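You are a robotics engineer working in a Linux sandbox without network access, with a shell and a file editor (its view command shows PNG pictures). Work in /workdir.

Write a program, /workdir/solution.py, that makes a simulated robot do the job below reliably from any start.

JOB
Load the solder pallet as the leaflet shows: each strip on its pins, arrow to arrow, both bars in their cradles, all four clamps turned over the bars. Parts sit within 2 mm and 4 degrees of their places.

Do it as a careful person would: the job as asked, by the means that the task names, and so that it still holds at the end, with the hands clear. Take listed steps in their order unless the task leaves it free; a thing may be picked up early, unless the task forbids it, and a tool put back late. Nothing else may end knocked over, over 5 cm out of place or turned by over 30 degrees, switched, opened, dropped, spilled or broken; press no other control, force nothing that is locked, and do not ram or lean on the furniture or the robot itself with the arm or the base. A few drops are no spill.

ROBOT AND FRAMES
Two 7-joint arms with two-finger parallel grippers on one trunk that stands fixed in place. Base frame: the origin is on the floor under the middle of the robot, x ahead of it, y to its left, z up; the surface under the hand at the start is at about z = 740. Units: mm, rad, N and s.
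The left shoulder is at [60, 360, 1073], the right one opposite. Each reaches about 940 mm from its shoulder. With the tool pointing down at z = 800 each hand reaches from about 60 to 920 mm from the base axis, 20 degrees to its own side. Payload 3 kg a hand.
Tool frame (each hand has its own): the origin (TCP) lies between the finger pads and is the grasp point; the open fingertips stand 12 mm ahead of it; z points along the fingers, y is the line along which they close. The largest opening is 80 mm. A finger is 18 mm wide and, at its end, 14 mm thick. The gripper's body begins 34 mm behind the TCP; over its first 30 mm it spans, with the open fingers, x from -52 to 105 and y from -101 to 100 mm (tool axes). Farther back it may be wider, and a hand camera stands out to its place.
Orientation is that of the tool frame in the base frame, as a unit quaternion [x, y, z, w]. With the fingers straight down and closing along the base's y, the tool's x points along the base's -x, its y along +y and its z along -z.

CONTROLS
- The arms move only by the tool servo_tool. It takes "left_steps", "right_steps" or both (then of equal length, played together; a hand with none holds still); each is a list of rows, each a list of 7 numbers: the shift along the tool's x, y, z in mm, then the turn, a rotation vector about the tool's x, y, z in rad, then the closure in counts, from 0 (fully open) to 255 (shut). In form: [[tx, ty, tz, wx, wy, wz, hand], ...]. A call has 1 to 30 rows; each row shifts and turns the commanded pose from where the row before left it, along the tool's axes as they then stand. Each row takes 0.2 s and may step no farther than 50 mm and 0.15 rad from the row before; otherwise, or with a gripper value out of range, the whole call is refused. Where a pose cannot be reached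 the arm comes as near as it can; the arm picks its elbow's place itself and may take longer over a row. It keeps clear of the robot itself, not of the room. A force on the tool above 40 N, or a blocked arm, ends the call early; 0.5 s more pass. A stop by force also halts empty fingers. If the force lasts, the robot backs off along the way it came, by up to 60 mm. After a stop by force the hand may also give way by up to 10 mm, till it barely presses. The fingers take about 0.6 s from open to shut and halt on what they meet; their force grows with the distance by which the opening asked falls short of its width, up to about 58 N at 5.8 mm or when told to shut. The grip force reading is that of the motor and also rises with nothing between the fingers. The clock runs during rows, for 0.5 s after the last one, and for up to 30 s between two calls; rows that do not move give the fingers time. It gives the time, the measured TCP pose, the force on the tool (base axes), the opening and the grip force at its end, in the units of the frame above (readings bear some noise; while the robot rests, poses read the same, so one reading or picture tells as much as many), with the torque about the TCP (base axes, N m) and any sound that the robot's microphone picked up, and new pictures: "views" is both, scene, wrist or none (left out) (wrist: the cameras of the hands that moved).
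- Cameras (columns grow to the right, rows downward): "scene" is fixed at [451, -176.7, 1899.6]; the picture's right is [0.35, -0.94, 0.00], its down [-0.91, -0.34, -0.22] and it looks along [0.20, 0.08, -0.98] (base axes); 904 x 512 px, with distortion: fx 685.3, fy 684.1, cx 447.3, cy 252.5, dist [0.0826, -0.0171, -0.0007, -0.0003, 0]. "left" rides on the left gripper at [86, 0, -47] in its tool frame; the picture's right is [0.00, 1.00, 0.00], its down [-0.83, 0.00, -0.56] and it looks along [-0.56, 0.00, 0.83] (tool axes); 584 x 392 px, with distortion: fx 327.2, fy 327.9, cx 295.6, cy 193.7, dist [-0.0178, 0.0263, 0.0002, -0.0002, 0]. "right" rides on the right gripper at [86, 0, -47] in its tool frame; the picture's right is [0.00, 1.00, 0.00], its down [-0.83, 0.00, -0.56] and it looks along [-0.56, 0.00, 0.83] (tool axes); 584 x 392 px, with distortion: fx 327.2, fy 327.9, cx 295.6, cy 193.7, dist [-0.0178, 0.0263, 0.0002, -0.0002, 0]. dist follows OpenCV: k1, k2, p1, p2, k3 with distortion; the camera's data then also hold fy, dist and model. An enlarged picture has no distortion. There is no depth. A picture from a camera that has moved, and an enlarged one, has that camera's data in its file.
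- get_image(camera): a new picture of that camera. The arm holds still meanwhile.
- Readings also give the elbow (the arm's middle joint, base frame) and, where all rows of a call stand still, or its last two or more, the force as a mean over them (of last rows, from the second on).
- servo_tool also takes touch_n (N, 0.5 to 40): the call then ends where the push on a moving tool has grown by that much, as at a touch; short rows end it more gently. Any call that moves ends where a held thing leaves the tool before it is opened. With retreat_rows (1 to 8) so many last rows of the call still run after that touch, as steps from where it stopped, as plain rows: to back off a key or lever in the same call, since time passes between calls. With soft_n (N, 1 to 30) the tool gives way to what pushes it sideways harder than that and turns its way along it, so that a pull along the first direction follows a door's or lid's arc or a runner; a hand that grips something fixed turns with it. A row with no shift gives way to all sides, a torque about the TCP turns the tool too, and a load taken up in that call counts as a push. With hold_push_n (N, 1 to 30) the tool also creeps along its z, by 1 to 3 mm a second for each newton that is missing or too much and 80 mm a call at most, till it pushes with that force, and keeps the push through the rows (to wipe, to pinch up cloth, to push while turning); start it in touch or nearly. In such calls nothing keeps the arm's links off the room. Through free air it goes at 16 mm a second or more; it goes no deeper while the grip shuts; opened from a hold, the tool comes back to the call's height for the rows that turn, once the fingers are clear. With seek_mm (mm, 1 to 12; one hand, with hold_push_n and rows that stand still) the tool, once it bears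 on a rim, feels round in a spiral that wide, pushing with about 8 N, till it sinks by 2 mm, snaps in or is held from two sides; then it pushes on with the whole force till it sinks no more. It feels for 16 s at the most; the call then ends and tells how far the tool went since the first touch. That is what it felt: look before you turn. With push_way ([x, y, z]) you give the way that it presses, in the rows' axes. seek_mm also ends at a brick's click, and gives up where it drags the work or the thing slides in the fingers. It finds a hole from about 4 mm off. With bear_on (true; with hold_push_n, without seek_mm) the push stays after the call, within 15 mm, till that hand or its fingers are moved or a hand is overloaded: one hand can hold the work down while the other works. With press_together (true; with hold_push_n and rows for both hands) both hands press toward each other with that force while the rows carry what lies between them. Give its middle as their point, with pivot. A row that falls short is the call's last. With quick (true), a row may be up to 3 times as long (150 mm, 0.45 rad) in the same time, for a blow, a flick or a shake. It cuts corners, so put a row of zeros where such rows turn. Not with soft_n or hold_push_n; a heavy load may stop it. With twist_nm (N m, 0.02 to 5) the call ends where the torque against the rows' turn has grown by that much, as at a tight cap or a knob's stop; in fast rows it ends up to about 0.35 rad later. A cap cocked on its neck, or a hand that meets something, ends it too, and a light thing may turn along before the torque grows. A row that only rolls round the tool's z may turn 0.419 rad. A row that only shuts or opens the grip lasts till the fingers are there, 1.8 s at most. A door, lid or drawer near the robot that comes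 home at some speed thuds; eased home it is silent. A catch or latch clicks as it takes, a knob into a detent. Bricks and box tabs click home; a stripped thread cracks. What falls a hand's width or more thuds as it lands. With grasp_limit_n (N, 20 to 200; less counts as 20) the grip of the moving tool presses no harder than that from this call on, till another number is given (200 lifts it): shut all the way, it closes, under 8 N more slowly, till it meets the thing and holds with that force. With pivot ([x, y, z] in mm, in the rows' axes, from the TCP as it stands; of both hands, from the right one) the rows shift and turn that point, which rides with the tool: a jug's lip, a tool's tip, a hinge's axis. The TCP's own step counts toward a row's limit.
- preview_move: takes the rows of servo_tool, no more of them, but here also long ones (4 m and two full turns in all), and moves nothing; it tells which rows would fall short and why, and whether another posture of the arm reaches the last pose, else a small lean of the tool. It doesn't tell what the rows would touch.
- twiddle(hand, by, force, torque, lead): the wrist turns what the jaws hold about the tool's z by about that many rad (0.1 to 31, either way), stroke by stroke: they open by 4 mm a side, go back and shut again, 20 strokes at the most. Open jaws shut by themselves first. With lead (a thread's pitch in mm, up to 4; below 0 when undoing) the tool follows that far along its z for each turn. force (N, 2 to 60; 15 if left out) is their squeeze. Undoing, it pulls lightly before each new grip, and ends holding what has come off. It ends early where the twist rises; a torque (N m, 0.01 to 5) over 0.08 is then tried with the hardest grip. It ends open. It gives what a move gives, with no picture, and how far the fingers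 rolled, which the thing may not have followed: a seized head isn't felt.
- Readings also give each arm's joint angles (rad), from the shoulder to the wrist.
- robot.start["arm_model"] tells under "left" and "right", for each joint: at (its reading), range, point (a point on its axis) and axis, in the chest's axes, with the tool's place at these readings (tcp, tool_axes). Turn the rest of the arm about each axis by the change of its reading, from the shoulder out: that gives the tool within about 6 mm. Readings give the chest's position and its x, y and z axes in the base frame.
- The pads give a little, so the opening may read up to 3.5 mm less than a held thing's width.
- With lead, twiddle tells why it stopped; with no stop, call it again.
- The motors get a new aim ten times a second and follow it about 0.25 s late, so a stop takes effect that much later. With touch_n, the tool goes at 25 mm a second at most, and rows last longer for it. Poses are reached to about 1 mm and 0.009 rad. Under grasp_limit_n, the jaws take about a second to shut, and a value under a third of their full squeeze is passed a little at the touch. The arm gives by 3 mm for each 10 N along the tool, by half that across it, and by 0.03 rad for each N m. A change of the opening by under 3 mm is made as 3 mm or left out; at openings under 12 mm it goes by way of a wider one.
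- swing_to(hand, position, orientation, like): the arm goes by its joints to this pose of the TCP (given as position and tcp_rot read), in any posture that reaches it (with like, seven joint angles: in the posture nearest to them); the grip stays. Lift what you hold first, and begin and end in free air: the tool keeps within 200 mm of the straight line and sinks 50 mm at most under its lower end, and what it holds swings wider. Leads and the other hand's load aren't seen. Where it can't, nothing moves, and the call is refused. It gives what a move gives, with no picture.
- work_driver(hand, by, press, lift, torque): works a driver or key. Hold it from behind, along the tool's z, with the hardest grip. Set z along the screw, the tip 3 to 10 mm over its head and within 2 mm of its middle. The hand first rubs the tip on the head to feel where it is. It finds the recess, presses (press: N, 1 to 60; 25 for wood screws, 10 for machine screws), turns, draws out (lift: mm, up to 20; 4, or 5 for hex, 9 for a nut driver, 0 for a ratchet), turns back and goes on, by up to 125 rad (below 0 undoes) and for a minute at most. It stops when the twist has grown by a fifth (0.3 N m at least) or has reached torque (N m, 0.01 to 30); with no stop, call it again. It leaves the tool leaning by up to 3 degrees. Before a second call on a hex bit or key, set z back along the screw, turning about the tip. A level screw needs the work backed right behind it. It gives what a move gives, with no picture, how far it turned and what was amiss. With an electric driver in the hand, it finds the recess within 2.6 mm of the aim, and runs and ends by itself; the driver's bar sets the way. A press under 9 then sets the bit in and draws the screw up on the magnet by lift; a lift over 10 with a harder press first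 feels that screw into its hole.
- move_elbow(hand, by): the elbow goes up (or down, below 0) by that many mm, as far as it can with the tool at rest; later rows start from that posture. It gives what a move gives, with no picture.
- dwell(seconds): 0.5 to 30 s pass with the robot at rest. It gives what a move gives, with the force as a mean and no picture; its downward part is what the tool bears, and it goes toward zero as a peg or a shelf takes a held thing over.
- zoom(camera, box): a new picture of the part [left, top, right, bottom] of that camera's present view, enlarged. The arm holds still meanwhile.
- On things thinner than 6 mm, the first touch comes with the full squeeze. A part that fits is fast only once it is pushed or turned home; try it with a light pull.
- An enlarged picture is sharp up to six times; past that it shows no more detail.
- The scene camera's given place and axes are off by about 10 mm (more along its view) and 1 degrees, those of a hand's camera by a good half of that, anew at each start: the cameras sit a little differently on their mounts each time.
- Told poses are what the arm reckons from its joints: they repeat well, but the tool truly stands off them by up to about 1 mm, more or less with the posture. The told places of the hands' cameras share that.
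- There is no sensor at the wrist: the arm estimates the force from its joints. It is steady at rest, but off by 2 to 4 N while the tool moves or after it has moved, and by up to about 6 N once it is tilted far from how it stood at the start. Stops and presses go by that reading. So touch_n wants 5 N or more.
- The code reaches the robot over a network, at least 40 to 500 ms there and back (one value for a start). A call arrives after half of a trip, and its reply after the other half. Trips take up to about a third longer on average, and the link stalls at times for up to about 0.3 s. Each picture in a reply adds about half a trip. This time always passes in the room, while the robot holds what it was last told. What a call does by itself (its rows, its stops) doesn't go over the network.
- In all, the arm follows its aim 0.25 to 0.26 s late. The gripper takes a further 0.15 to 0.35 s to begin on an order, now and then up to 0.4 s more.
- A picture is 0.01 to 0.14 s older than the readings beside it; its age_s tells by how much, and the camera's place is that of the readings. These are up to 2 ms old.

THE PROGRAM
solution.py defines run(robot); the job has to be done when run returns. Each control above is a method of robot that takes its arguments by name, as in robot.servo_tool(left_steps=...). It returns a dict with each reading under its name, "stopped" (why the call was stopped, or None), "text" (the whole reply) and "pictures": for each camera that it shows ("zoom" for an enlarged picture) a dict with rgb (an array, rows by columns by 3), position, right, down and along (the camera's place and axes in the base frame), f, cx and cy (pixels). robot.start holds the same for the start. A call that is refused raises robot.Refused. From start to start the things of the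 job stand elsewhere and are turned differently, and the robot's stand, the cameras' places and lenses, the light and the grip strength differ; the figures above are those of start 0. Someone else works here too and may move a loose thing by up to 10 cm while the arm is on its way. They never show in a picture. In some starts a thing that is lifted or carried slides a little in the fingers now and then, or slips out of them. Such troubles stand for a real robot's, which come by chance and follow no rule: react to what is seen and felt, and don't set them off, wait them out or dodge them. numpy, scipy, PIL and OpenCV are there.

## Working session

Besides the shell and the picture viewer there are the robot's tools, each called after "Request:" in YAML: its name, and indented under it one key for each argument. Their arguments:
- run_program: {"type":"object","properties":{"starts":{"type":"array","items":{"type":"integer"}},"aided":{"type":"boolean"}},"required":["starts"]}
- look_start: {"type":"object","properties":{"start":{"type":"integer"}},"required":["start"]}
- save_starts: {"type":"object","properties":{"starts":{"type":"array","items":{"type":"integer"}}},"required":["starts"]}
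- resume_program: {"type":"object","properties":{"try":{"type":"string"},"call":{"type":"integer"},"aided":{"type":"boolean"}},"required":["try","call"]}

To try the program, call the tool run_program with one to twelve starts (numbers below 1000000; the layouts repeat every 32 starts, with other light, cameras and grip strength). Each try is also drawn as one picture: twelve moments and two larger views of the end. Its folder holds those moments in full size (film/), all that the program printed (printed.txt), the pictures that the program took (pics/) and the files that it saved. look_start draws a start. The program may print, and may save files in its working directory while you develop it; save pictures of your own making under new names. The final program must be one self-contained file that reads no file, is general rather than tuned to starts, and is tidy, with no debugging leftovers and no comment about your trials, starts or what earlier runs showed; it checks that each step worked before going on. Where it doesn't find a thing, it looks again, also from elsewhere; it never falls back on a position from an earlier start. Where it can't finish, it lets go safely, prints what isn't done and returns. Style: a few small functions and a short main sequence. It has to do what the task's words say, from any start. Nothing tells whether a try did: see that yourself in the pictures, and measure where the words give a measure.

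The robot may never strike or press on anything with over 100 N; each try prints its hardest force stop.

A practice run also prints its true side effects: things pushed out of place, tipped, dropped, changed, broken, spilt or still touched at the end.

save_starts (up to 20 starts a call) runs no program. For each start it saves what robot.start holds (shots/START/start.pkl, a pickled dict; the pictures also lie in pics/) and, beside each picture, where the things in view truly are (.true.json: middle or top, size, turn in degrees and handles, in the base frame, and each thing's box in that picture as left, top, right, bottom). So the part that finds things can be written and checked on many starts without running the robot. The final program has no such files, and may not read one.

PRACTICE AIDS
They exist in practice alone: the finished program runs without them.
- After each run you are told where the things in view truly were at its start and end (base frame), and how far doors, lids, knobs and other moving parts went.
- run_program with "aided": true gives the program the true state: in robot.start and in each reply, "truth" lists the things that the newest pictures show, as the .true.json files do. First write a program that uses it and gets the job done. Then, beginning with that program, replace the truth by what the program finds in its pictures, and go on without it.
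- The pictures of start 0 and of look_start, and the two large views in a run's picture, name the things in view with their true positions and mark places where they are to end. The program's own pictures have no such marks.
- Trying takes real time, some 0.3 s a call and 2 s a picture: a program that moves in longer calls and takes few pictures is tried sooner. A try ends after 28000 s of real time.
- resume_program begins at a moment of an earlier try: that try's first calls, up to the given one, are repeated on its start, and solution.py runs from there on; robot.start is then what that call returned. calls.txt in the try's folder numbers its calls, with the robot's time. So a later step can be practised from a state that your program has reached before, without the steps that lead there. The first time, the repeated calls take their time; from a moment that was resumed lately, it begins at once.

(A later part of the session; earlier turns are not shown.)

```bash
cd /workdir && cat src/3_vision.py
```

```text
# ---------------------------------------------------------------- seeing

class View:
    """A hand camera's picture, with the camera's corrected pose and white balance."""

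    def __init__(self, picture, tool, width, mount, gains):
        self.lens, self.tool = picture, tool
        self.told = np.eye(4)
        self.told[:3] = np.c_[picture["right"], picture["down"], picture["along"], picture["position"]]
        self.pose = self.told @ frame(*mount)
        self.rgb = cv2.GaussianBlur(picture["rgb"].astype(np.float32), (0, 0), 0.7) * np.float32(gains)
        red, green, blue = cv2.split(self.rgb)
        self.shades = [-(red + green) / 2, self.rgb.min(2), (red + green) / 2 - blue, blue - red, green - red,
                       self.rgb.min(2) - 1.5 * np.ptp(self.rgb, 2), blue]
        self.open = np.pad(np.ones_like(red[2:-2, 2:-2]), 2)
        for side, block in product((1, -1), (box(0, 7.5, 11, 8.5, -9, 13), box(0, 16, 12, 17, -36, -5))):
            finger = self.pixels(apply(tool, (corners(block) + [0, width / 2, 0]) * [1, side, 1]))
            cv2.fillConvexPoly(self.open, cv2.convexHull(np.int32(finger)), 0)

    def pixels(self, points, pose=None):
        local = apply(inv(self.pose if pose is None else pose), points)
        depth = np.maximum(local[..., 2], 1)
        x, y = np.clip(local[..., 0] / depth, -2, 2), np.clip(local[..., 1] / depth, -2, 2)
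        k1, k2, p1, p2 = self.lens["dist"][:4]
        r2 = x * x + y * y
        swell = 1 + k1 * r2 + k2 * r2 * r2
        x, y = (x * swell + 2 * p1 * x * y + p2 * (r2 + 2 * x * x),
                y * swell + 2 * p2 * x * y + p1 * (r2 + 2 * y * y))
        return np.stack([self.lens["f"] * x + self.lens["cx"], self.lens["fy"] * y + self.lens["cy"]], -1)

    def silhouette(self, pose, block):
        hull = cv2.convexHull(np.int32(16 * self.pixels(apply(pose, corners(block)))))
        return cv2.fillConvexPoly(np.zeros_like(self.open), hull, 1, shift=4) * self.open > 0

    def sees(self, points, blockers=()):
        """Which points are in the picture and hidden by neither a finger nor a (pose, box)."""
        seen = sample(self.open, self.pixels(points)[None])[0] > 0.99
        for pose, block in blockers:
            start = apply(inv(pose), points)
            ray = apply(inv(pose), self.pose[:3, 3]) - start
            hits = (block[:, None] + [[[0.2]], [[-0.2]]] - start) / np.where(abs(ray) < 1e-9, 1e-9, ray)
            seen &= np.maximum(hits.min(0).max(1), 0) > hits.max(0).min(1)
        return seen


def sample(image, pixels):
    pixels = np.float32(pixels)
    return cv2.remap(image, pixels[..., 0], pixels[..., 1], cv2.INTER_LINEAR)


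def facing(view, pose, edges):
    return ((apply(inv(pose), view.pose[:3, 3]) - edges[:, :3])[:, :2] * edges[:, 3:5]).sum(1) > 0


def match_edges(view, model, pose, span, blockers=()):
    """For each model edge in sight: its row, the best edge pixel within span, its normal, its step."""
    edges = model.edges[(model.edges[:, 7] == 0) | (span <= 4)].copy()
    edges[:, 2] -= facing(view, pose, edges) * edges[:, 5]
    own = [(pose, block) for block in model.boxes[bool(model.cutouts):]]
    edges = edges[view.sees(apply(pose, edges[:, :3]), own + list(blockers))]
    if len(edges) < 8:
        return None
    outward = np.c_[edges[:, 3:5], np.zeros(len(edges))]
    here, out, along = (view.pixels(apply(pose, edges[:, :3] + step))
                        for step in (0, outward, np.cross(outward, [0, 0, 1])))
    normal = (along - here)[:, ::-1] * [1, -1]
    normal *= (np.sign((normal * (out - here)).sum(1)) / norm(normal, axis=1))[:, None]
    offsets = np.arange(-span - 1.5, span + 1.6, 0.5)
    line = here[:, None] + offsets[:, None] * normal[:, None]
    profile = np.choose(edges[:, 6:7].astype(int), [sample(shade, line) for shade in view.shades])
    drop = (profile[:, :-4] - profile[:, 4:]) * (sample(view.open, line[:, :-4]) * sample(view.open, line[:, 4:]))
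    drop = np.where(edges[:, 6:7] == SHINY, abs(drop), drop)
    offsets, rows = offsets[2:-2], np.arange(len(edges))
    best = (drop * (1 - 0.4 * (offsets / span) ** 2))[:, 1:-1].argmax(1) + 1
    before, peak, after = (drop[rows, best + i] for i in (-1, 0, 1))
    shift = np.clip((after - before) / np.maximum(4 * peak - 2 * before - 2 * after, 1e-3), -1, 1)
    return edges, here + (offsets[best] + shift / 2)[:, None] * normal, normal, peak


def misses(view, matches, pose, camera=None):
    edges, found, normal, step = matches
    return ((view.pixels(apply(pose, edges[:, :3]), camera) - found) * normal).sum(1) * (step > 5)


FLAT = (1e3, 1e3, 1e-3, 1e-5, 1e-5, 10)
LEVEL = (1e3, 1e3, 0.5, 1e-3, 1e-3, 10)
LOOSE = (1e3, 1e3, 10, 0.05, 0.05, 10)
ASKEW = (1e3, 1e3, 10, 0.2, 0.2, 10)
SLID = (20, 1, 5, 1e-5, 1e-5, 1e-5)
SWUNG = (20, 1, 5, 0.005, 0.2, 0.02)


@dataclass
class Fit:
    """A fitted pose, the shares of the outline and of the fine marks in sight that agree with it,
    the summed contrast of the agreeing edges, and the matches of the agreeing marks."""
    pose: np.ndarray
    outline: float = 0
    detail: float = 0
    evidence: float = 0
    marks: tuple = ((),)


def align(view, model, pose, give=FLAT, spans=(8, 5, 3, 2), blockers=()):
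    """Fit the model's edges to the picture. give is how freely each of the six axes may change."""
    start, change = pose, np.zeros(6)
    for span in spans:
        matches = match_edges(view, model, pose, span, blockers)
        if matches is None:
            return Fit(pose)
        fine = matches[0][:, 7] > 0

        def errors(change):
            miss = misses(view, matches, start @ frame(*change))
            damping = np.sqrt(np.hypot(1, miss / (0.2 * span)) + abs(miss) / span) * (2 - fine)
            return np.r_[miss / damping, change / give]

        change = least_squares(errors, change, method="lm", x_scale=(1, 1, 1, 0.02, 0.02, 0.02), xtol=1e-4).x
        pose = start @ frame(*change)
    scale = view.lens["f"] / norm(apply(pose, matches[0][:, :3]) - view.pose[:3, 3], axis=1)
    tolerance = np.clip(0.4 * scale, 1.2, 1.8) + model.bevel * scale * ~fine
    agree = (abs(misses(view, matches, pose)) < tolerance) & (matches[3] > 5)
    shares = [agree[kind].sum() / max(kind.sum(), 20) for kind in (~fine, fine)]
    return Fit(pose, *shares, matches[3][agree].sum(), tuple(m[agree & fine] for m in matches))


def support(view, model, pose):
    """How well the picture's edges lie at the model's fine marks."""
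    matches = match_edges(view, model, pose, 1.5)
    if matches is None:
        return 0
    return (np.clip(matches[3], 0, 25) * matches[0][:, 7] / np.hypot(1, misses(view, matches, pose))).sum()


def lengthwise(view, model, pose, reach):
    """The pose, shifted along the part to where its cross edges show best."""
    return max((pose @ frame(x) for x in np.arange(-reach, reach, 0.5)), key=lambda p: support(view, model, p))


def level_grid(xs, ys, z):
    return np.stack(np.broadcast_arrays(xs[:, None], ys, z), -1)


def top_view(view, points):
    """The picture's colours at a level grid of points, and which of them it shows."""
    pixels, ray = view.pixels(points), view.pose[:3, 3] - points
    steep = norm(ray[..., :2], axis=2) < 1.7 * ray[..., 2]
    return sample(view.rgb, pixels), steep & (sample(view.open, pixels) > 0.99)


def table_like(rgb, table):
    tint = np.log((rgb + 3) / table)
    return (np.ptp(tint, axis=-1) < 0.15) & (tint[..., 1] > -1)


def table_colour(view, table):
    """The table's colour as bright as this picture shows it."""
    bare = view.rgb[table_like(view.rgb, table)]
    return np.median(bare, 0) if len(bare) > 5000 else table


def likeness(rgb, shade, table):
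    """From 0 to 1, how much each pixel looks like a thing of this shade rather than the table."""
    red, green, blue = np.moveaxis(rgb + 3, -1, 0)
    light = (red + green) / (table[0] + table[1])
    if shade == DARK:
        return np.clip((0.75 - light) / 0.2, 0, 1)
    if shade == GREY:
        warmth = np.log((red + green) / (2 * blue)) / np.log((table[0] + table[1]) / (2 * table[2]))
        return np.clip((0.8 - abs(warmth)) / 0.35, 0, 1) * np.clip((light - 0.5) / 0.15, 0, 1)
    excess = blue - (red + green) / 2 if shade == BLUE else green - np.maximum(red, blue)
    level = 0.16 if shade == BLUE else 0.06
    mask = np.float32(np.clip(excess / table.mean() / level - 0.5, 0, 1))
    return cv2.morphologyEx(mask, cv2.MORPH_CLOSE, cv2.getStructuringElement(cv2.MORPH_ELLIPSE, (7, 7)))


def candidates(view, model, table, middle, radius, count):
    """Rough poses on the table where the model's outline matches the colours of the top view."""
    block, pitch = model.boxes[0], 4 if model is PALLET else 2
    reach = pitch * int((norm(block[1, :2]) + 12) / pitch)
    z = TABLE + (12 if model is BAR else block[1, 2])
    steps = np.arange(-radius - reach, radius + reach + 0.1, pitch)
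    points = level_grid(middle[0] + steps, middle[1] + steps, z)
    rgb, valid = top_view(view, points)
    look = np.float32((2 * likeness(rgb, model.shade, table) - 1) * valid)
    steps = np.arange(-reach, reach + 0.1, pitch)
    grid = level_grid(steps, steps, 0)
    angles, scores = np.arange(0, 180, 4 if model is BAR else 6) * DEG, []
    for angle in angles:
        local = apply(frame(rz=-angle), grid)[..., :2]

        def within(area, margin=0):
            return ((local > area[0, :2] - margin) & (local < area[1, :2] + margin)).all(-1)

        inside = within(block) & ~np.any([within(c) for c in model.cutouts], axis=0)
        around = within(block, 12) & ~inside & (within(block) | ~within(block, 4))
        stencil = np.float32(inside / inside.sum() - around / around.sum()) / 2
        scores.append(cv2.matchTemplate(look, stencil, cv2.TM_CCORR))
    best, turn, edge = np.max(scores, 0), np.argmax(scores, 0), reach // pitch
    poses = []
    while len(poses) < count and best.max() > 0.3:
        row, column = np.unravel_index(best.argmax(), best.shape)
        poses.append(frame(*points[row + edge, column + edge, :2], TABLE, rz=angles[turn[row, column]]))
        taken = cv2.boxPoints(((float(column), float(row)), (3.2 * block[1, 1] / pitch + 6, 3 * block[1, 0] / pitch),
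                               -angles[turn[row, column]] / DEG))
        cv2.fillConvexPoly(best, np.int32(taken), 0)
    return poses


def arrow_lead(view, model, pose):
    """Above 0 if a strip's white arrow is at the pose's +x end, below 0 if it is at the other."""
    patch = np.array([(x, y, BOARD[1, 2]) for x in (39.5, 40.5, 41.5) for y in (4.5, 6, 7.5)])
    votes = []
    for end, sign in ((pose, 1), (pose @ HALF_TURN, -1)):
        arrow, bare = apply(end, patch), apply(end, patch * [1, 0, 1] + [1.5, 13.5, 0])
        seen = view.sees(arrow, [(end, SOCKETS)]) & view.sees(bare, [(end, SOCKETS)])
        if seen.sum() >= 3:
            white, plain = (sample(view.shades[WHITE], view.pixels(p[seen])[None]).mean() for p in (arrow, bare))
            votes.append(sign * ((white - plain) / (white + plain) - 0.06))
    return sum(votes)


def find_pallet(view, middle, radius, blockers=()):
    """The pallet's best fit anywhere near middle, with height and tilt left loose, or None."""
    table = np.percentile(view.rgb.reshape(-1, 3), 70, axis=0)
    fits = [align(view, PALLET, rough @ turn, LOOSE, (10, 6, 3, 2), blockers)
            for rough in candidates(view, PALLET, table, middle, radius, 2) for turn in (np.eye(4), HALF_TURN)]
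    fits = [fit for fit in fits if fit.outline > 0.4 and len(fit.marks[0]) >= 25]
    return max(fits, key=lambda fit: fit.marks[3].sum(), default=None)


def lies_free(view, model, pose, table):
    """Whether the table shows along both sides of the part, as it does not for a print on the leaflet."""
    edges, table = model.edges[model.edges[:, 7] == 0], table_colour(view, table)
    points = apply(pose, edges[:, :3] + np.c_[5 * edges[:, 3:5], -edges[:, 2] * facing(view, pose, edges)])
    bare, seen = table_like(sample(view.rgb, view.pixels(points)[None])[0], table), view.sees(points)
    return all((bare & side).sum() > 0.6 * side.sum() + 2 for side in (seen & (edges[:, 4] == y) for y in (1, -1)))


def on_pallet(pallet, model, pose):
    points = apply(inv(pallet) @ pose, footprint(model, -3))
    return (abs(points[:, :2]) < PALLET.boxes[0][1, :2]).all(1).any()


def fit_stray(view, model, rough, spans):
    """Fit a part that may lie at any height and tilt on the pallet."""
    ray = view.pose[:3, 3] - apply(rough, [0, 0, 10])
    starts = [frame(*ray / ray[2] * height) @ rough @ frame(rx=roll * DEG)
              for height in ((15, 30) if model is BAR else (6, 18)) for roll in (0, -20, 20)]
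    fits = [align(view, model, start, ASKEW, spans) for start in starts]
    fits = [fit for fit in fits if fit.outline > 0.7 and fit.pose[2, 2] > 0.7 and -3 < fit.pose[2, 3] - TABLE < 50]
    return max(fits, key=lambda fit: fit.evidence, default=Fit(rough))


def fit_part(view, model, rough, pallet):
    """(merit, pose) of the part that lies about there, on the table or the pallet; the merit is 0 if none does."""
    scale = view.lens["f"] / norm(rough[:3, 3] - view.pose[:3, 3])
    rough, spans = level_pose(rough, pallet[2, 3]), (max(8 * scale, 6), 5, 3, 2)
    if not on_pallet(pallet, model, rough):
        fit = align(view, model, rough, FLAT, spans)
    else:
        fit = fit_stray(view, model, rough, spans) if scale > 1.2 else Fit(rough)
    if model is BAR and fit.outline > 0.3:
        fit = align(view, model, lengthwise(view, model, fit.pose, 40), FLAT, (3, 2))
    if fit.outline < 0.6:
        return 0, rough
    backwards = model is not BAR and arrow_lead(view, model, fit.pose) < 0
    in_sight = view.sees(apply(fit.pose, model.edges[:, :3])).mean()
    return fit.outline * in_sight * scale, fit.pose @ HALF_TURN if backwards else fit.pose


def find_held(view, model, expected):
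    """The pose of the part in the fingers, which may have slid or swung there, or None."""
    if model is BAR:
        starts = [lengthwise(view, model, expected @ frame(z=z), 8) for z in range(2, -8, -1)]
        fit = align(view, model, max(starts, key=lambda start: support(view, model, start)), SLID, (3, 2))
        slide = apply(inv(expected), fit.pose[:3, 3])
        return expected @ frame(*slide * (abs(slide) > (1.2, 0, 1.2))) if fit.outline + fit.detail > 0.9 else None
    starts = [view.tool @ frame(x=slide, ry=swing * DEG) @ inv(view.tool) @ expected
              for slide, swing in product((0, -6, 6), (0, -12, 12))]
    fits = [align(view, model, start, SWUNG, (20, 10, 4, 2)) for start in starts]
    fits += [align(view, model, expected @ frame(z=z), SWUNG, (4, 3, 2)) for z in (0, -2, -4)]
    best = max(fits, key=lambda fit: fit.evidence)
    return best.pose if best.outline > 0.6 else None
```

```bash
cd /workdir && cat src/4_arm.py src/5_bench.py
```

```text
# ---------------------------------------------------------------- one arm

UPPER_ARM, FOREARM, WRIST_OFFSET, WRIST_LENGTH = 326.6, 392.8, 88, 207
MAX_STRETCH, MAX_ROLL = 712, 150 * DEG
CAMERA = frame(86, 0, -47, ry=-34.2 * DEG)
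# Points on the gripper's body and camera that come nearest to things, in the tool frame.
HAND = np.vstack([underside(box(0, 0, 33, 102, -34, 0), 14), underside(box(85, 0, 12, 16, -37, 0), 12),
                  corners(box(27, 0, 79, 16, -100, -55)), corners(box(0, 0, 33, 102, -100, -60))])


def fingers(opening):
    right = np.vstack([underside(box(0, 7.5, 9, 7.5, 12, 0), 8), underside(box(0, 20, 10, 6, -8, 0), 10)])
    right[:, 1] += opening / 2
    return np.vstack([right, right * [1, -1, 1]])


class Arm:
    """Moves one hand along straight lines. aim is the commanded pose, pose the measured one."""

    def __init__(self, robot, hand):
        self.robot, self.hand, self.side = robot, hand, 1 if hand == "left" else -1
        self.shoulder = np.add(robot.start["chest position"], robot.start["arm_model"][hand]["point"][0])
        self.rest = frame(380, self.side * 430, 1050) @ DOWN
        self.mount, self.gains, self.table = np.zeros(6), np.ones(3), None
        self.read(robot.start)
        self.aim, self.opening = self.pose, 80
        self.held, self.grasp = None, None

    def read(self, reply):
        turn = Rotation.from_quat(reply[self.hand + "_tcp_rot"]).as_rotvec()
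        self.pose = frame(*reply[self.hand + "_position"], *turn)
        self.width, self.joints = reply[self.hand + "_width"], reply[self.hand + "_joint angles"]

    def look(self):
        picture = self.robot.get_image(camera=self.hand)["pictures"][self.hand]
        return View(picture, self.pose, self.width, self.mount, self.gains)

    def bearing(self, pose):
        return np.arctan2(pose[1, 3] - self.shoulder[1], pose[0, 3] - self.shoulder[0])

    def split(self, pose):
        """Place, lean and yaw of a tool pose; the yaw is the one within the last joint's range."""
        axis = np.cross([0, 0, -1], pose[:3, 2])
        lean = axis * np.arctan2(norm(axis), -pose[2, 2]) / max(norm(axis), 1e-9)
        middle = self.bearing(pose) - self.side * 45 * DEG
        return np.r_[pose[:3, 3], lean[:2], middle + wrap(heading(frame(0, 0, 0, *-lean) @ pose @ DOWN) - middle)]

    def stretch(self, pose):
        """How far from the shoulder the wrist has to be."""
        reach = pose[:3, 3] - WRIST_LENGTH * pose[:3, 2] - self.shoulder
        along = reach @ pose[:3, 2]
        return np.hypot(np.sqrt(reach @ reach - along ** 2) - WRIST_OFFSET, along)

    def reaches(self, pose, slack=0):
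        stretch, bearing = self.stretch(pose), self.bearing(pose)
        outward = max(pose[0, 2] * np.cos(bearing) + pose[1, 2] * np.sin(bearing), 0)
        return (260 + 500 * outward - slack < stretch < MAX_STRETCH + slack and self.side * pose[1, 3] > -260 - slack
                and abs(self.split(pose)[5] - bearing + self.side * 45 * DEG) < MAX_ROLL + slack * DEG)

    def shape(self):
        """The low points of the hand and of what it holds, in the tool frame."""
        points = [HAND, fingers(max(self.width, self.opening))]
        if self.held is not None:
            points.append(apply(inv(self.grasp), footprint(self.held, 0)))
        return np.vstack(points)

    def path(self, stops, step):
        poses = [stops[0]]
        for start, end in zip(stops, stops[1:]):
            start, end = self.split(start), self.split(end)
            count = int(max(norm((end - start)[:3]) / step, norm((end - start)[3:]) / 0.12)) + 1
            poses += [frame(*q[:5]) @ frame(rz=q[5]) @ DOWN for q in np.linspace(start, end, count + 1)[1:]]
        return poses

    def move(self, *stops, step=45, opening=None, **options):
        """Go through the stops; False if the arm was stopped or ended far from the last one."""
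        self.opening = self.opening if opening is None else opening
        poses = self.path([self.aim, *stops, stops[-1]], step)
        rows = [[*map(float, unframe(inv(a) @ b)), 255 * (1 - self.opening / 80)] for a, b in zip(poses, poses[1:])]
        for first in range(0, len(rows), 30):
            reply = self.robot.servo_tool(**{self.hand + "_steps": rows[first:first + 30]}, **options)
            self.read(reply)
            if reply["stopped"]:
                break
        miss = unframe(inv(stops[-1]) @ self.pose)
        arrived = not reply["stopped"] and norm(miss[:3]) < 7 and norm(miss[3:]) < 5 * DEG
        self.aim = stops[-1] if arrived else self.pose
        return arrived

    def unwind(self):
        """At rest, bring the elbow back over the shoulder; it drifts round as the hand goes to and fro."""
        turn = Rotation.from_matrix(self.rest[:3, :3]).as_quat()
        with suppress(self.robot.Refused):
            self.read(self.robot.swing_to(hand=self.hand, position=self.rest[:3, 3].tolist(), orientation=turn.tolist(),
                                          like=[0, -0.7, 0, 2.8, 0, 1.1, 0]))
            self.aim = self.pose

    def approach(self, goal, *heights):
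        """Sink in stages to just over the goal, taking up the arm's own error at each."""
        for height in heights:
            self.aim = self.pose
            if not self.move(raised(goal, height), step=10):
                return

    def jaws(self, opening):
        self.opening = opening
        self.read(self.robot.servo_tool(**{self.hand + "_steps": [[0, 0, 0, 0, 0, 0, 255 * (1 - opening / 80)]]}))

    def lower(self, goal, step):
        """Go down gently; returns how far above the goal the hand has ended."""
        self.aim = self.pose
        self.move(raised(goal, self.pose[2, 3] - goal[2, 3] - step), goal, step=step, touch_n=10)
        return self.pose[2, 3] - goal[2, 3]

    def rise(self, height):
        self.move(raised(self.aim, height), step=12)

    def has_part(self):
        if self.held is not None and abs(self.held.width - 1 - self.width) > 2.5:
            self.held = None
        return self.held is not None


# ---------------------------------------------------------------- the bench and the way over it

CELL = 3
CELLS = level_grid(np.arange(150, 1300, CELL), np.arange(-1000, 800, CELL), TABLE)


class Unfinished(Exception):
    """The job cannot be carried on."""


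def cell_of(points):
    index = np.rint((points[..., :2] - CELLS[0, 0, :2]) / CELL).astype(int)
    return np.clip(index, 0, np.array(CELLS.shape[:2]) - 1)


def lookup(layer, points):
    return layer[tuple(cell_of(points).T)]


def paint(layer, pose, block, margin):
    """Raise the layer to the box's top, over its footprint and a margin around it."""
    points = apply(pose, corners(block + [[-margin, -margin, 0], [margin, margin, 0]]))
    mask = cv2.fillConvexPoly(np.zeros(layer.shape, np.uint8), cv2.convexHull(np.int32(cell_of(points)[:, ::-1])), 1)
    np.maximum(layer, points[:, 2].max(), out=layer, where=mask > 0)


def clearance(heights, pose, points):
    points = apply(pose, points)
    return (points[:, 2] - lookup(heights, points)).min()


class Bench:
    """What is known of the table: the pallet's pose, the loose parts and the filled seats."""

    def __init__(self, robot):
        self.arms = [Arm(robot, "right"), Arm(robot, "left")]
        self.pallet, self.loose, self.filled, self.shut = None, [], set(), set()
        self.bare = np.zeros(CELLS.shape[:2], bool)
        self.backdrop = np.full(CELLS.shape[:2], TABLE)

    def loaded(self, without=None):
        return [(self.pallet @ seat.pose, block) for seat in self.filled if seat is not without
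                for block in seat.model.boxes]

    def solids(self, without=None):
        loose = [(part.pose, block) for part in self.loose if part is not without for block in part.model.boxes]
        return loose + self.loaded() + [(self.pallet, block) for block in PALLET.boxes]

    def heights(self, without=None, margin=3):
        """The top of everything but one part, for each cell."""
        layer = self.backdrop.copy()
        for pose, block in self.solids(without) if self.pallet is not None else ():
            paint(layer, pose, block, margin)
        return layer


def travel(bench, arm, goal, opening=None):
    """Go up, over everything and down to the goal. The other arm, and a twisted one, first go to rest."""
    for each in bench.arms if goal is not arm.rest else ():
        if abs(each.joints[0]) > 1.3 or each is not arm and apart(each.pose, each.rest) > 30:
            travel(bench, each, each.rest)
    arm.opening = arm.opening if opening is None else opening
    heights, shape = bench.heights(), arm.shape()

    def above(pose, level, pull):
        inward = frame(rz=arm.bearing(pose))[:2, 0] * -min(pull, max(arm.stretch(pose) - 450, 0))
        return frame(*inward, max(TABLE + level - apply(pose, shape)[:, 2].min(), 0)) @ pose

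    for level, pull in product((62, 120, 200), (0, 80, 160, 240)):
        stops = [above(arm.aim, level, 0), above(arm.aim, level, pull), above(goal, level, pull), above(goal, level, 0)]
        if all(arm.stretch(pose) < MAX_STRETCH + 5 and clearance(heights, pose, shape) > 5
               for pose in arm.path(stops, 30)[1:-1]):
            break
    arm.move(*stops, goal, step=45 if arm.held is None else 35)
    if goal is arm.rest:
        arm.unwind()


def vantage(bench, arm, target, height, turn=0, pitch=10):
    """A pose from which the camera faces the target from this height, near this turn and pitch."""
    heights = bench.heights()
    choices = product(range(-180, 181, 15), range(-35, 31, 5), (0, 60, 120))
    for t, p, back in sorted(choices, key=lambda c: abs(c[0] - turn) + 3 * abs(c[1] - pitch) + 2 * c[2]):
        bearing = frame(rz=arm.bearing(target))
        pose = bearing @ frame(rz=t * DEG) @ DOWN @ frame(ry=p * DEG)
        camera = pose @ CAMERA
        pose[:3, 3] = target[:3, 3] + camera[:3, 2] * height / camera[2, 2] - camera[:3, 3] - back * bearing[:3, 0]
        if arm.reaches(pose, -8) and clearance(heights, pose, np.vstack([HAND, fingers(80)])) > 25:
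            return pose
    return None


def look_at(bench, arm, target, height, turn=0, pitch=10):
    pose = vantage(bench, arm, target, height, turn, pitch)
    if pose is not None:
        travel(bench, arm, pose, opening=80)
    return arm.look()


def free_arm(bench, pose):
    return min(bench.arms, key=lambda arm: (arm.held is not None, norm(pose[:2, 3] - arm.shoulder[:2])))


# ---------------------------------------------------------------- looking around

def search_pallet(bench):
    """Look for the pallet where it was last seen, then all over the table."""
    places = [frame(x, y, TABLE) for x in (680, 520) for y in (-150, 200, -450)]
    for place in ([] if bench.pallet is None else [bench.pallet]) + places:
        view = look_at(bench, free_arm(bench, place), place, 380)
        fit = find_pallet(view, place[:2, 3], 320)
        if fit:
            bench.pallet = level_pose(fit.pose, TABLE if bench.pallet is None else bench.pallet[2, 3])
            return view
    raise Unfinished("the pallet was not found")


def track_pallet(bench, view, blockers=()):
    """The pallet's pose as this picture shows it and its strips, or None if it is not where it was."""
    strips = [seat.model.edges + np.pad(seat.pose[:3, 3], (0, 5)) for seat in bench.filled if seat.model is not BAR]
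    model = replace(PALLET, edges=np.vstack([PALLET.edges, *strips]))
    fits = [align(view, model, bench.pallet, LEVEL, spans, bench.loaded() + list(blockers))
            for spans in ((4, 3, 2), (12, 6, 3, 2))]
    fit = max(fits, key=lambda fit: fit.evidence)
    if fit.detail < 0.5 or fit.detail + fit.outline < 1.0:
        return None
    bench.pallet = level_pose(fit.pose, bench.pallet[2, 3])
    return fit.pose


def is_at(model, pose, goal, tolerance):
    points = corners(model.boxes[0])
    miss = apply(pose, points) - apply(goal, points)
    return norm(miss[:, :2], axis=1).max() < tolerance and abs(miss[:, 2]).max() < tolerance + 1.2


def is_seated(bench, view, pallet, seat):
    """Whether the picture shows a part of the right kind lying in this seat."""
    goal = pallet @ seat.pose
    fit = align(view, seat.model, goal, FLAT if seat.model is BAR else ASKEW, (4, 3, 2), bench.loaded(without=seat))
    return fit.outline > 0.6 and fit.detail > 0.4 and is_at(seat.model, fit.pose, goal, 1.8)


def check_seats(bench):
    """Look at each row of the pallet, twice if a part seems to be gone, and note the filled seats."""
    search_pallet(bench)
    looks = []
    for row in ROWS:
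        seats, seated = [seat for seat in SEATS[::-1] if seat.pose[0, 3] == row], set()
        for turn in (0, 60):
            place = bench.pallet @ frame(row)
            arm = free_arm(bench, place)
            view = look_at(bench, arm, place, 190, turn * arm.side, pitch=20)
            looks.append((arm, view, place))
            pallet = track_pallet(bench, view)
            for seat in seats if pallet is not None else ():
                if is_seated(bench, view, pallet, seat):
                    seated.add(seat)
                    bench.filled.add(seat)
            gone = bench.filled.intersection(seats) - seated
            if pallet is not None and not gone:
                break
        if pallet is not None:
            bench.filled -= gone
    return looks


def calibrate(bench, arm):
    """Find the camera's true mount and white balance from several views of the empty pallet."""
    for _ in range(3):
        sights = []
        for height, turn, pitch in ((230, 0, 25), (200, 75 * arm.side, 10), (170, 0, -10),
                                    (200, -70 * arm.side, 10), (230, -150 * arm.side, 20), (170, -20 * arm.side, 10)):
            view = look_at(bench, arm, bench.pallet, height, turn, pitch)
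            fit = find_pallet(view, bench.pallet[:2, 3], 140)
            if fit:
                sights.append((view, fit.marks, fit.pose))
        sights = [sight for sight in sights if apart(sight[2], sights[-1][2]) < 30]
        if len(sights) >= 4 and fit_mount(bench, arm, sights) < 1.0:
            view = sights[0][0]
            plate, table = (np.median(sample(view.rgb, view.pixels(apply(sights[0][2], [points])))[0], 0)
                            for points in ([(x, y, PLATE) for x in (-25, 0, 25) for y in (-120, -100, 100, 120)],
                                           [(x + dx, y, 0) for x in ROWS for dx in (-12, 0) for y in COLUMNS]))
            arm.gains = plate.mean() / plate
            arm.table = table * arm.gains
            return
        search_pallet(bench)
    raise Unfinished(f"the {arm.hand} camera could not be calibrated")


def fit_mount(bench, arm, sights):
    """Fit the mount and the pallet's pose to the views' marks; returns the error in pixels."""
    start = level_pose(sights[-1][2], bench.pallet[2, 3])
    give = np.array([10, 10, 15, 0.03, 0.03, 0.03, 1e3, 1e3, 0.5, 0.002, 0.002, 10])

    def errors(x):
        return np.concatenate([misses(view, marks, start @ frame(*x[6:]), view.told @ frame(*x[:6])) * 0.3
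                               for view, marks, _ in sights] + [x / give])

    fit = least_squares(errors, np.zeros(12), x_scale=give.clip(0, 1))
    error = fit.fun[:-12].std() / 0.3
    if error < 1.0:
        pallet = start @ frame(*fit.x[6:])
        arm.mount, bench.pallet = fit.x[:6], level_pose(pallet, pallet[2, 3])
    return error


def loose_parts(bench, arm, view, model, place, radius, guesses=()):
    """(merit, pose) of each part of this kind that lies near the place and not in a seat."""
    roughs = candidates(view, model, table_colour(view, arm.table), place[:2, 3], radius, 5)
    return [(merit, pose) for merit, pose in (fit_part(view, model, rough, bench.pallet) for rough in [*roughs, *guesses])
            if merit and not any(seat.model is model and apart(pose, bench.pallet @ seat.pose) < 10
                                 for seat in bench.filled)]


def survey(bench):
    """Find the loose parts, the bare table and what stands behind the pallet."""
    looks = check_seats(bench)
    wanted = [seat.model for seat in SEATS if seat not in bench.filled]
    strays = [(merit, Part(model, pose)) for (arm, view, place), model in product(looks, set(wanted))
              for merit, pose in loose_parts(bench, arm, view, model, place, 160)
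              if on_pallet(bench.pallet, model, pose)]
    sightings, (seen, bench.bare) = [], np.zeros((2, *bench.bare.shape), bool)
    wide = [(0, y, 400) for y in (-350, -120, 120, 350)]
    close = [(x, y, 300) for y in (440, 240, 50, -50, -240, -440) for x in (-130, 130)]
    for count, (x, y, height) in enumerate(wide + close, 1):
        place = bench.pallet @ frame(x, y)
        arm = bench.arms[y > 0]
        view = look_at(bench, arm, place, height)
        rgb, valid = top_view(view, CELLS)
        seen |= valid
        bench.bare |= valid & table_like(rgb, table_colour(view, arm.table))
        sightings += [(merit, Part(model, pose)) for model in set(wanted)
                      for merit, pose in loose_parts(bench, arm, view, model, place, 380)
                      if lies_free(view, model, pose, arm.table)]
        bench.loose = best_parts(wanted, sightings, strays)
        if count >= len(wide):
            map_backdrop(bench, seen)
            if len(bench.loose) == len(wanted):
                return


def best_parts(wanted, *groups):
    """The best sighting of each wanted part; an earlier group of sightings is trusted more."""
    parts, wanted = [], list(wanted)
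    for _, part in chain(*(sorted(group, key=lambda sighting: -sighting[0]) for group in groups)):
        if part.model in wanted and not any(other.covers(part.pose) for other in parts):
            wanted.remove(part.model)
            parts.append(part)
    return parts


def map_backdrop(bench, seen):
    """Take whatever is behind the pallet, and neither table nor part, to rise like the leaflet."""
    known = np.zeros(seen.shape)
    for pose, block in bench.solids():
        paint(known, pose, block, 14)
    behind = CELLS[..., 0] > bench.pallet[0, 3] + 125
    standing = cv2.morphologyEx(np.uint8(seen & ~bench.bare & behind & (known == 0)), cv2.MORPH_OPEN, np.ones((9, 9)))
    depth = np.maximum.accumulate(cv2.dilate(standing, np.ones((1, 7))), 0).cumsum(0) * CELL
    bench.backdrop = TABLE + np.minimum(2.0 * depth, 280)
```

```bash
cd /workdir && cat src/6_plans.py src/7_steps.py src/8_main.py src/9_dev.py
```

```text
# ---------------------------------------------------------------- planning

PLAY = 8.5


@dataclass
class Carry:
    """An arm takes the part, seen as lying at start, by a grasp: to its seat, or else to a spot."""
    cost: float
    arm: Arm
    part: Part
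    start: np.ndarray
    grasp: np.ndarray
    spot: np.ndarray = None


@dataclass
class Drag:
    """An arm presses its shut fingertips on the part and draws it over the table by shift."""
    arm: Arm
    part: Part
    press: np.ndarray
    shift: np.ndarray


@cache
def grasps(model):
    """(cost, tool pose in the part's frame) for each way to grip it across its width, easiest first."""
    floor, usual, shifts = (6, 36, (36, 46, 56)) if model is BAR else (10.6, 0, (-24, -12, 0, 12, 24))
    ways = []
    for turn, shift, pitch in product((0, np.pi), shifts, np.arange(-15, 26, 5) * DEG):
        height = floor + 12 * np.cos(pitch) + 9 * abs(np.sin(pitch))
        cost = abs(shift - usual) / 12 + max(pitch, -2 * pitch) / (5 * DEG)
        ways.append((cost, frame(rz=turn) @ frame(-shift, 0, height) @ DOWN @ frame(ry=pitch)))
    return sorted(ways, key=lambda way: way[0])


@cache
def open_hand(model):
    return np.vstack([HAND, fingers(model.width + PLAY)])


def fits(arm, heights, pose, points, slack=0):
    return arm.reaches(pose, slack) and clearance(heights, pose, points) > 1


def takes(bench, part, heights, slack=0):
    """The ways to pick the part up, easiest first. A bar may be taken either way round."""
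    starts = [part.pose] + [part.pose @ HALF_TURN] * (part.model is BAR)
    for (cost, grasp), arm, start in product(grasps(part.model), bench.arms, starts):
        if fits(arm, heights, start @ grasp, open_hand(part.model), slack):
            yield Carry(cost, arm, part, start, grasp)


def plan_direct(bench, part, seat):
    heights = bench.heights(part)
    return next((take for take in takes(bench, part, heights)
                 if fits(take.arm, heights, bench.pallet @ seat.pose @ take.grasp, HAND)), None)


def free_spots(bench, model, heights, *near):
    """Poses on the bare table with room for the part and the fingers, by their distance from these."""
    taken = ~bench.bare | (heights > TABLE)
    places = [frame(x, y, bench.pallet[2, 3]) for x in range(420, 860, 30) for y in range(-600, 400, 30)]
    outline = footprint(model, (15, 38 - model.boxes[0][1, 1]))
    for place in sorted(places, key=lambda place: sum(apart(place, pose) for pose in near)):
        if not lookup(taken, place[None, :3, 3])[0]:
            spots = (place @ frame(rz=turn * DEG) for turn in sorted(range(-150, 181, 30), key=abs))
            yield from (spot for spot in spots if not lookup(taken, apply(spot, outline)).any())


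def plan_staging(bench, part, seat):
    """Carry the part to a spot from which one arm can take it to its seat."""
    heights, target = bench.heights(part), bench.pallet @ seat.pose
    firsts = list(islice(takes(bench, part, heights), 10))
    seconds = [(arm, grasp) for (_, grasp), arm in product(grasps(part.model), bench.arms)
               if fits(arm, heights, target @ grasp, HAND, -2)][:4]
    for spot in free_spots(bench, part.model, heights, part.pose, target) if firsts and seconds else ():
        if any(fits(arm, heights, spot @ grasp, open_hand(part.model), -10) for arm, grasp in seconds):
            for take in firsts:
                if fits(take.arm, heights, spot @ take.grasp, open_hand(part.model), -10):
                    return replace(take, spot=spot)
    return None


def plan_drag(bench, part):
    """Draw a part that no grasp reaches to where one does."""
    heights, shape = bench.heights(part), np.vstack([HAND, fingers(0)])
    arm, outline = free_arm(bench, part.pose), footprint(part.model, 2)
    presses = []
    for lean, turn, along in product((15, 22, 28, 34, 40, 45), (0, 20, -20, 40, -40, 60, -60),
                                     (0, 30, -30, 55, -55) if part.model is BAR else (0, 15, -15)):
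        point = apply(part.pose, [along, 0, part.model.boxes[1][1, 2]])
        presses.append(frame(*point, rz=arm.bearing(part.pose) + np.pi + turn * DEG) @ DOWN
                       @ frame(ry=lean * DEG) @ frame(9, 0, -12))
    presses = [press for press in presses if fits(arm, heights, raised(press, -2), shape)]
    for length, turn in product((50, 80, 110, 140, 180), sorted(range(-100, 101, 10), key=abs)):
        way = -length * frame(rz=arm.bearing(part.pose) + turn * DEG)[:3, 0]
        shifts = [frame(*way * share) for share in np.linspace(0.1, 1, 10)]
        if all(clearance(heights, raised(shift @ part.pose, 5), outline) > 0 for shift in shifts):
            ends = islice(takes(bench, Part(part.model, shifts[-1] @ part.pose), heights, -12), 1)
            for _, press in product(ends, presses):
                if all(fits(arm, heights, shift @ press, shape) for shift in shifts):
                    return Drag(arm, part, press, shifts[-1])
    return None


def plan(bench, seat):
    """The next move that brings a part of the right kind to this seat or nearer to it."""
    parts = sorted((part for part in bench.loose if part.model is seat.model),
                   key=lambda part: apart(part.pose, bench.pallet @ seat.pose))
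    parts = [part for part in parts if on_pallet(bench.pallet, part.model, part.pose)] or parts
    direct = [carry for carry in (plan_direct(bench, part, seat) for part in parts) if carry]
    others = chain((plan_staging(bench, part, seat) for part in parts), (plan_drag(bench, part) for part in parts))
    return min(direct, key=lambda carry: carry.cost) if direct else next(filter(None, others), None)

# ---------------------------------------------------------------- handling the parts

def spot_again(bench, arm, part, expected):
    """Take the part's pose from a new picture of the hand's camera, if it is about where expected."""
    sightings = [(merit, pose) for merit, pose in loose_parts(bench, arm, arm.look(), part.model, expected, 40, [expected])
                 if apart(pose, expected) < 40]
    if sightings:
        _, pose = max(sightings, key=lambda sighting: sighting[0])
        part.pose = pose @ HALF_TURN if part.model is BAR and pose[:3, 0] @ expected[:3, 0] < 0 else pose
    return bool(sightings)


def pick(bench, carry):
    """Look at the part from close by, grip it and lift it."""
    arm, part, start = carry.arm, carry.part, carry.start
    hover = 90 if part.model is BAR else 55
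    for _ in range(3):
        travel(bench, arm, raised(start @ carry.grasp, hover), opening=part.model.width + PLAY)
        if not spot_again(bench, arm, part, start):
            survey(bench)
            return False
        goal = part.pose @ carry.grasp
        if not fits(arm, bench.heights(part), goal, open_hand(part.model), 5):
            return False
        if apart(part.pose, start) < 12 and abs(wrap(heading(part.pose) - heading(start))) < 10 * DEG:
            break
        start = part.pose
    arm.approach(goal, 22)
    if arm.lower(goal, 3) < 2:
        arm.jaws(0)
        squared = unframe(inv(goal) @ arm.pose) * (1, 0, 1, 0, 1, 0)
        arm.held, arm.grasp = part.model, carry.grasp @ frame(*squared)
    if not arm.has_part():
        arm.jaws(part.model.width + PLAY)
    arm.rise(25)
    if not arm.has_part():
        survey(bench)
        return False
    bench.loose.remove(part)
    return True


def check_grip(arm, view):
    """Measure how the part sits in the fingers; returns its pose, or None."""
    pose = find_held(view, arm.held, arm.pose @ inv(arm.grasp)) if arm.has_part() else None
    if pose is not None:
        arm.grasp = inv(pose) @ arm.pose
    return pose


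def release(arm):
    arm.jaws(arm.held.width + 5)
    arm.held = None
    arm.rise(50)


def put_down(bench, arm, spot):
    """Stand the held part on the table."""
    model = arm.held
    travel(bench, arm, raised(spot @ arm.grasp, 25))
    check_grip(arm, arm.look())
    if not arm.has_part():
        return False
    if arm.lower(raised(spot @ arm.grasp, -1), 2) > 5:
        arm.rise(30)
        return False
    release(arm)
    bench.loose.append(Part(model, spot))
    return True


def set_aside(bench, arm):
    """Put what the hand holds on the nearest free spot, or else on whatever is under it."""
    tried = []
    while arm.has_part() and len(tried) < 4:
        heights = bench.heights()
        spot = next((spot for spot in free_spots(bench, arm.held, heights, arm.pose)
                     if all(apart(spot, other) > 100 for other in tried)
                     and fits(arm, heights, spot @ arm.grasp, open_hand(arm.held), -10)), None)
        if spot is None:
            break
        tried.append(spot)
        put_down(bench, arm, spot)
    if arm.has_part():
        arm.lower(level_pose(arm.pose @ inv(arm.grasp), TABLE) @ arm.grasp, 4)
        release(arm)


def seat_part(bench, arm, seat):
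    """Line the held part up with its pins or cradles by sight, lower it and let go once it is home."""
    model = seat.model
    hover = 40 if model is BAR else 24
    for _ in range(5):
        travel(bench, arm, raised(bench.pallet @ seat.pose @ arm.grasp, hover))
        view = arm.look()
        held = check_grip(arm, view)
        if held is None:
            return False
        pallet = track_pallet(bench, view, [(held, block) for block in model.boxes])
        if pallet is None:
            search_pallet(bench)
            continue
        goal = pallet @ seat.pose @ arm.grasp
        if not fits(arm, bench.heights(margin=0), goal, HAND, 6):
            return False
        if not is_at(model, held, raised(pallet @ seat.pose, hover), 5):
            continue
        arm.approach(goal, 18, 13, 8.5)
        if not arm.has_part():
            return False
        if arm.lower(raised(goal, -1), 1.2) < 2.5 and arm.has_part():
            # A clamp's wing may now hide the bar's end; the cradles only let it down if it is right.
            held = arm.pose @ inv(arm.grasp) if model is BAR else check_grip(arm, arm.look())
            if held is not None and is_at(model, held, pallet @ seat.pose, 2):
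                release(arm)
                return True
        arm.rise(15)
    return False


def drag(bench, job):
    """Look at the part from above the fingertips, press on it and draw it nearer."""
    arm, part, before = job.arm, job.part, job.part.pose
    travel(bench, arm, raised(job.press, 60), opening=0)
    if not spot_again(bench, arm, part, before):
        return survey(bench)
    if apart(part.pose, before) < 4:
        press = raised(frame(*(part.pose - before)[:3, 3]) @ job.press, -2.5)
        arm.approach(press, 25, 12)
        if arm.move(press, step=2, touch_n=20):
            arm.move(job.shift @ press, step=5)
            part.pose = job.shift @ part.pose
        arm.rise(60)
        if not spot_again(bench, arm, part, part.pose):
            survey(bench)


def carry_on(bench, carry, seat):
    """Take the part in the hand to its spot or its seat; False if that went wrong."""
    if carry.spot is not None:
        return put_down(bench, carry.arm, carry.spot)
    if seat_part(bench, carry.arm, seat):
        view = carry.arm.look()
        pallet = track_pallet(bench, view, [(bench.pallet @ seat.pose, block) for block in seat.model.boxes])
        if pallet is not None and is_seated(bench, view, pallet, seat):
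            bench.filled.add(seat)
    return seat in bench.filled


def load(bench, seats):
    """Fill the seats in their order, going back to any that turns out to be empty."""
    effort = dict.fromkeys(seats, 0)
    while not bench.filled.issuperset(seats):
        seat = next(seat for seat in seats if seat not in bench.filled)
        job = plan(bench, seat)
        effort[seat] += 1 if job else 4
        if effort[seat] > 14:
            raise Unfinished(f"a {seat.model.name} could not be put in its place")
        if job is None:
            survey(bench)
        elif isinstance(job, Drag):
            drag(bench, job)
        elif pick(bench, job) and not carry_on(bench, job, seat):
            set_aside(bench, job.arm)
            survey(bench)
        if bench.filled.issuperset(seats):
            check_seats(bench)


# ---------------------------------------------------------------- the clamps

def clamp_frame(pallet, clamp, angle):
    """The clamp's pose when it has been turned by this angle from open towards shut."""
    x, side = clamp
    return pallet @ frame(x, side * CLAMP_Y, rz=-side * angle)


def clamp_angle(bench, view, clamp):
    """How far the picture shows the clamp turned towards shut, or None."""
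    pallet = track_pallet(bench, view)
    if pallet is None:
        return None
    around = view.silhouette(clamp_frame(pallet, clamp, 0), box(0, 0, 20, 20, 26, 48))
    red = around & (view.rgb[..., 0] > 1.8 * view.rgb[..., 1] + 5)
    angles = np.arange(-6, 97) * DEG
    wings = (view.silhouette(clamp_frame(pallet, clamp, angle), WING) for angle in angles)
    overlaps = [(wing & red).sum() / max((wing | red).sum(), 100) for wing in wings]
    return angles[np.argmax(overlaps)] if max(overlaps) > 0.55 else None


def fork_poses(bench, arm, clamp, angles, lean, flip):
    """Tool poses with the fingers astride the wing at these angles, leaning away from the shoulder."""
    away = frame(rz=arm.bearing(clamp_frame(bench.pallet, clamp, 0)))
    tilt = away @ frame(ry=-lean) @ inv(away)
    poses = []
    for angle in angles:
        wing = clamp_frame(bench.pallet, clamp, angle) @ frame(z=45 + 12 * np.sin(lean))
        poses.append(frame(*wing[:3, 3]) @ tilt @ frame(rz=heading(wing) + flip) @ DOWN)
    return poses


def plan_turn(bench, clamp, angle):
    """The arm, its lean and its poses for turning the clamp from this angle to a little past shut."""
    heights, angles = bench.heights(margin=0), np.linspace(angle, 103 * DEG, 12)
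    arms = sorted(bench.arms, key=lambda arm: arm.stretch(clamp_frame(bench.pallet, clamp, 0) @ DOWN))
    for lean, arm, flip in product(np.arange(0, 26, 4) * DEG, arms, (0, np.pi)):
        poses = fork_poses(bench, arm, clamp, angles, lean, flip)
        if all(fits(arm, heights, pose, HAND) for pose in poses):
            return arm, lean, flip, angles
    raise Unfinished("a clamp is out of reach")


def close_clamp(bench, clamp):
    """Set the fingers loosely astride the red wing and turn it to its stop; check by sight."""
    angle = 0
    for _ in range(6):
        arm, lean, flip, angles = plan_turn(bench, clamp, angle)
        travel(bench, arm, raised(fork_poses(bench, arm, clamp, angles, lean, flip)[0], 50), opening=28)
        angle = clamp_angle(bench, arm.look(), clamp)
        if angle is None:
            search_pallet(bench)
            angle = 0
        elif abs(angle - angles[0]) < 12 * DEG:
            poses = fork_poses(bench, arm, clamp, np.linspace(angle, angles[-1], 12), lean, flip)
            arm.approach(poses[0], 22)
            if arm.lower(poses[0], 4) < 3:
                arm.jaws(10 + 10 * np.sin(lean))
                arm.move(*poses[1:], poses[-2])
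                arm.jaws(28)
            arm.rise(50)
            angle = clamp_angle(bench, arm.look(), clamp) or 0
        if angle > 84 * DEG:
            return bench.shut.add(clamp)
    raise Unfinished("a clamp could not be turned over its bar")


# ---------------------------------------------------------------- the job

def clear_hands(bench):
    for arm in sorted(bench.arms, key=lambda arm: not arm.has_part()):
        set_aside(bench, arm)
        travel(bench, arm, arm.rest, opening=80)


def report(bench):
    undone = [f"a {seat.model.name} is not in its place" for seat in SEATS if seat not in bench.filled]
    undone += ["a clamp is not turned over its bar" for clamp in CLAMPS if clamp not in bench.shut]
    print("Not done: " + "; ".join(undone) if undone else "The pallet is loaded and clamped.")


def run(robot):
    bench = Bench(robot)
    try:
        search_pallet(bench)
        for arm in bench.arms[::-1]:
            calibrate(bench, arm)
        survey(bench)
        load(bench, STRIP_SEATS)
        load(bench, SEATS)
        for clamp in CLAMPS:
            close_clamp(bench, clamp)
        check_seats(bench)
    except (Unfinished, robot.Refused) as problem:
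        print("Stopped:", problem)
    clear_hands(bench)
    report(bench)

# ================= development logging
import pickle as _pk, time as _tm, traceback as _tb
_LOG=open('log.txt','w'); _PICS=[]; _DEPTH=[0]; _ST={}
def _fmt(v):
    if isinstance(v,np.ndarray) and v.shape==(4,4):
        z=np.degrees(np.arccos(np.clip(abs(v[2,2]),0,1)))
        return '[%.1f %.1f %.1f h%.1f t%.1f]'%(*v[:3,3],np.degrees(heading(v if v[2,2]>0 else v@DOWN)),z)
    if isinstance(v,np.ndarray): return str(v.round(2).tolist()) if v.size<13 else ''
    if isinstance(v,Part): return v.model.name+_fmt(v.pose)
    if isinstance(v,Carry): return 'Carry(%s %s %s c%.1f %s)'%(v.arm.hand,_fmt(v.part),_fmt(v.grasp),v.cost,_fmt(v.spot))
    if isinstance(v,Drag): return 'Drag(%s %s %s %s)'%(v.arm.hand,_fmt(v.part),_fmt(v.press),_fmt(v.shift))
    if isinstance(v,Model): return v.name
    if isinstance(v,Arm): return v.hand
    if isinstance(v,(Bench,View)): return ''
    if isinstance(v,(list,tuple)): return '('+' '.join(_fmt(x) for x in v[:9])+')'
    if isinstance(v,float): return '%.2f'%v
    return str(v)
def _log(*a): _LOG.write('  '*_DEPTH[0]+' '.join(_fmt(x) for x in a)+'\n'); _LOG.flush()
def _trace(name,enter=True):
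    if name not in globals(): return
    f=globals()[name]
    def g(*a,**k):
        if enter: _log('>'+name,*a)
        _DEPTH[0]+=1; t=_tm.process_time()
        try: r=f(*a,**k)
        finally: _DEPTH[0]-=1
        _log('<'+name,r,'%.1fs'%(_tm.process_time()-t)); return r
    globals()[name]=g
for _n in ('calibrate','survey','pick','seat_part','put_down','drag','close_clamp','load','search_pallet','set_aside','check_seats','inspect','recover','turn_over'): _trace(_n)
for _n in ('fit_mount','track_pallet','find_held','plan','spot_again','clamp_angle','is_seated','spot','plan_turn'): _trace(_n,False)
_app=Arm.approach
def _app2(self,goal,*hs):
    for h in hs:
        _app(self,goal,h); e=unframe(inv(raised(goal,h))@self.pose); _log('err',np.r_[e[:3],np.degrees(e[3:])])
Arm.approach=_app2
_al=align
def align(view,model,*a,**k):
    f=_al(view,model,*a,**k)
    c=_tb.extract_stack()[-2].name
    if c in ('track_pallet','is_seated','find_held','clamp_angle') and (c!='find_held' or f.outline>0.5): _log('fit',model,f.pose,float(f.outline),float(f.detail),len(f.marks[0]),int(f.evidence))
    return f
_cg=check_grip
def check_grip(arm,view):
    g=arm.grasp; r=_cg(arm,view)
    if r is not None:
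        e=unframe(inv(arm.grasp)@g); _log('slide',arm.held,np.r_[(inv(arm.grasp)-inv(g))[:3,3],np.degrees(e[3:])])
    return r
_look=Arm.look
def _look2(self):
    v=_look(self); b=_ST.get('bench'); 
    _PICS.append(dict(pic=v.lens,tool=v.tool,width=self.width,mount=self.mount,gains=self.gains,table=self.table,hand=self.hand,pallet=b.pallet,held=self.held and self.held.name,grasp=self.grasp,filled=[SEATS.index(s) for s in b.filled],tag='/'.join(f.name for f in _tb.extract_stack()[:-1] if f.name not in('g','run','_run','<module>'))[-60:],truth=_ST.get('truth')))
    _log('pic',len(_PICS)-1); return v
Arm.look=_look2
_binit=Bench.__init__
def _binit2(self,robot): _ST['bench']=self; _binit(self,robot)
Bench.__init__=_binit2
class _Robot:
    def __init__(s,r): s.r=r; s.start=r.start; s.Refused=r.Refused; s.n=0; _ST['truth']=r.start.get('truth')
    def __getattr__(s,n):
        def f(**k):
            rep=getattr(s.r,n)(**k); s.n+=1
            if rep.get('truth'): _ST['truth']=rep['truth']
            if n!='get_image' and n!='preview_move':
                h='left' if 'left_steps' in k or k.get('hand')=='left' else 'right'
                a=[x for x in _ST['bench'].arms if x.hand==h][0]
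                T=frame(*rep[h+'_position'],*Rotation.from_quat(rep[h+'_tcp_rot']).as_rotvec())
                snd=[l for l in rep['text'].split('\n') if 'sound' in l or 'heard' in l]
                _log('.%d'%s.n,h[0],T,'w',rep[h+'_width'],'F',str(rep[h+'_force']),'j',str([round(x,1) for x in rep[h+'_joint angles']]),'t',rep['clock'],('STOP '+rep['stopped'][:110]) if rep['stopped'] else '',*snd)
            return rep
        return f
_run=run
def run(robot):
    try: _run(_Robot(robot))
    except Exception: _log(_tb.format_exc()); raise
    finally:
        b=_ST['bench']; _log('END',*b.loose)
        _pk.dump(dict(pics=_PICS,bare=b.bare,backdrop=b.backdrop,loose=[(p.model.name,p.pose) for p in b.loose],pallet=b.pallet,mount=[a.mount for a in b.arms]),open('pics.pkl','wb'))
```

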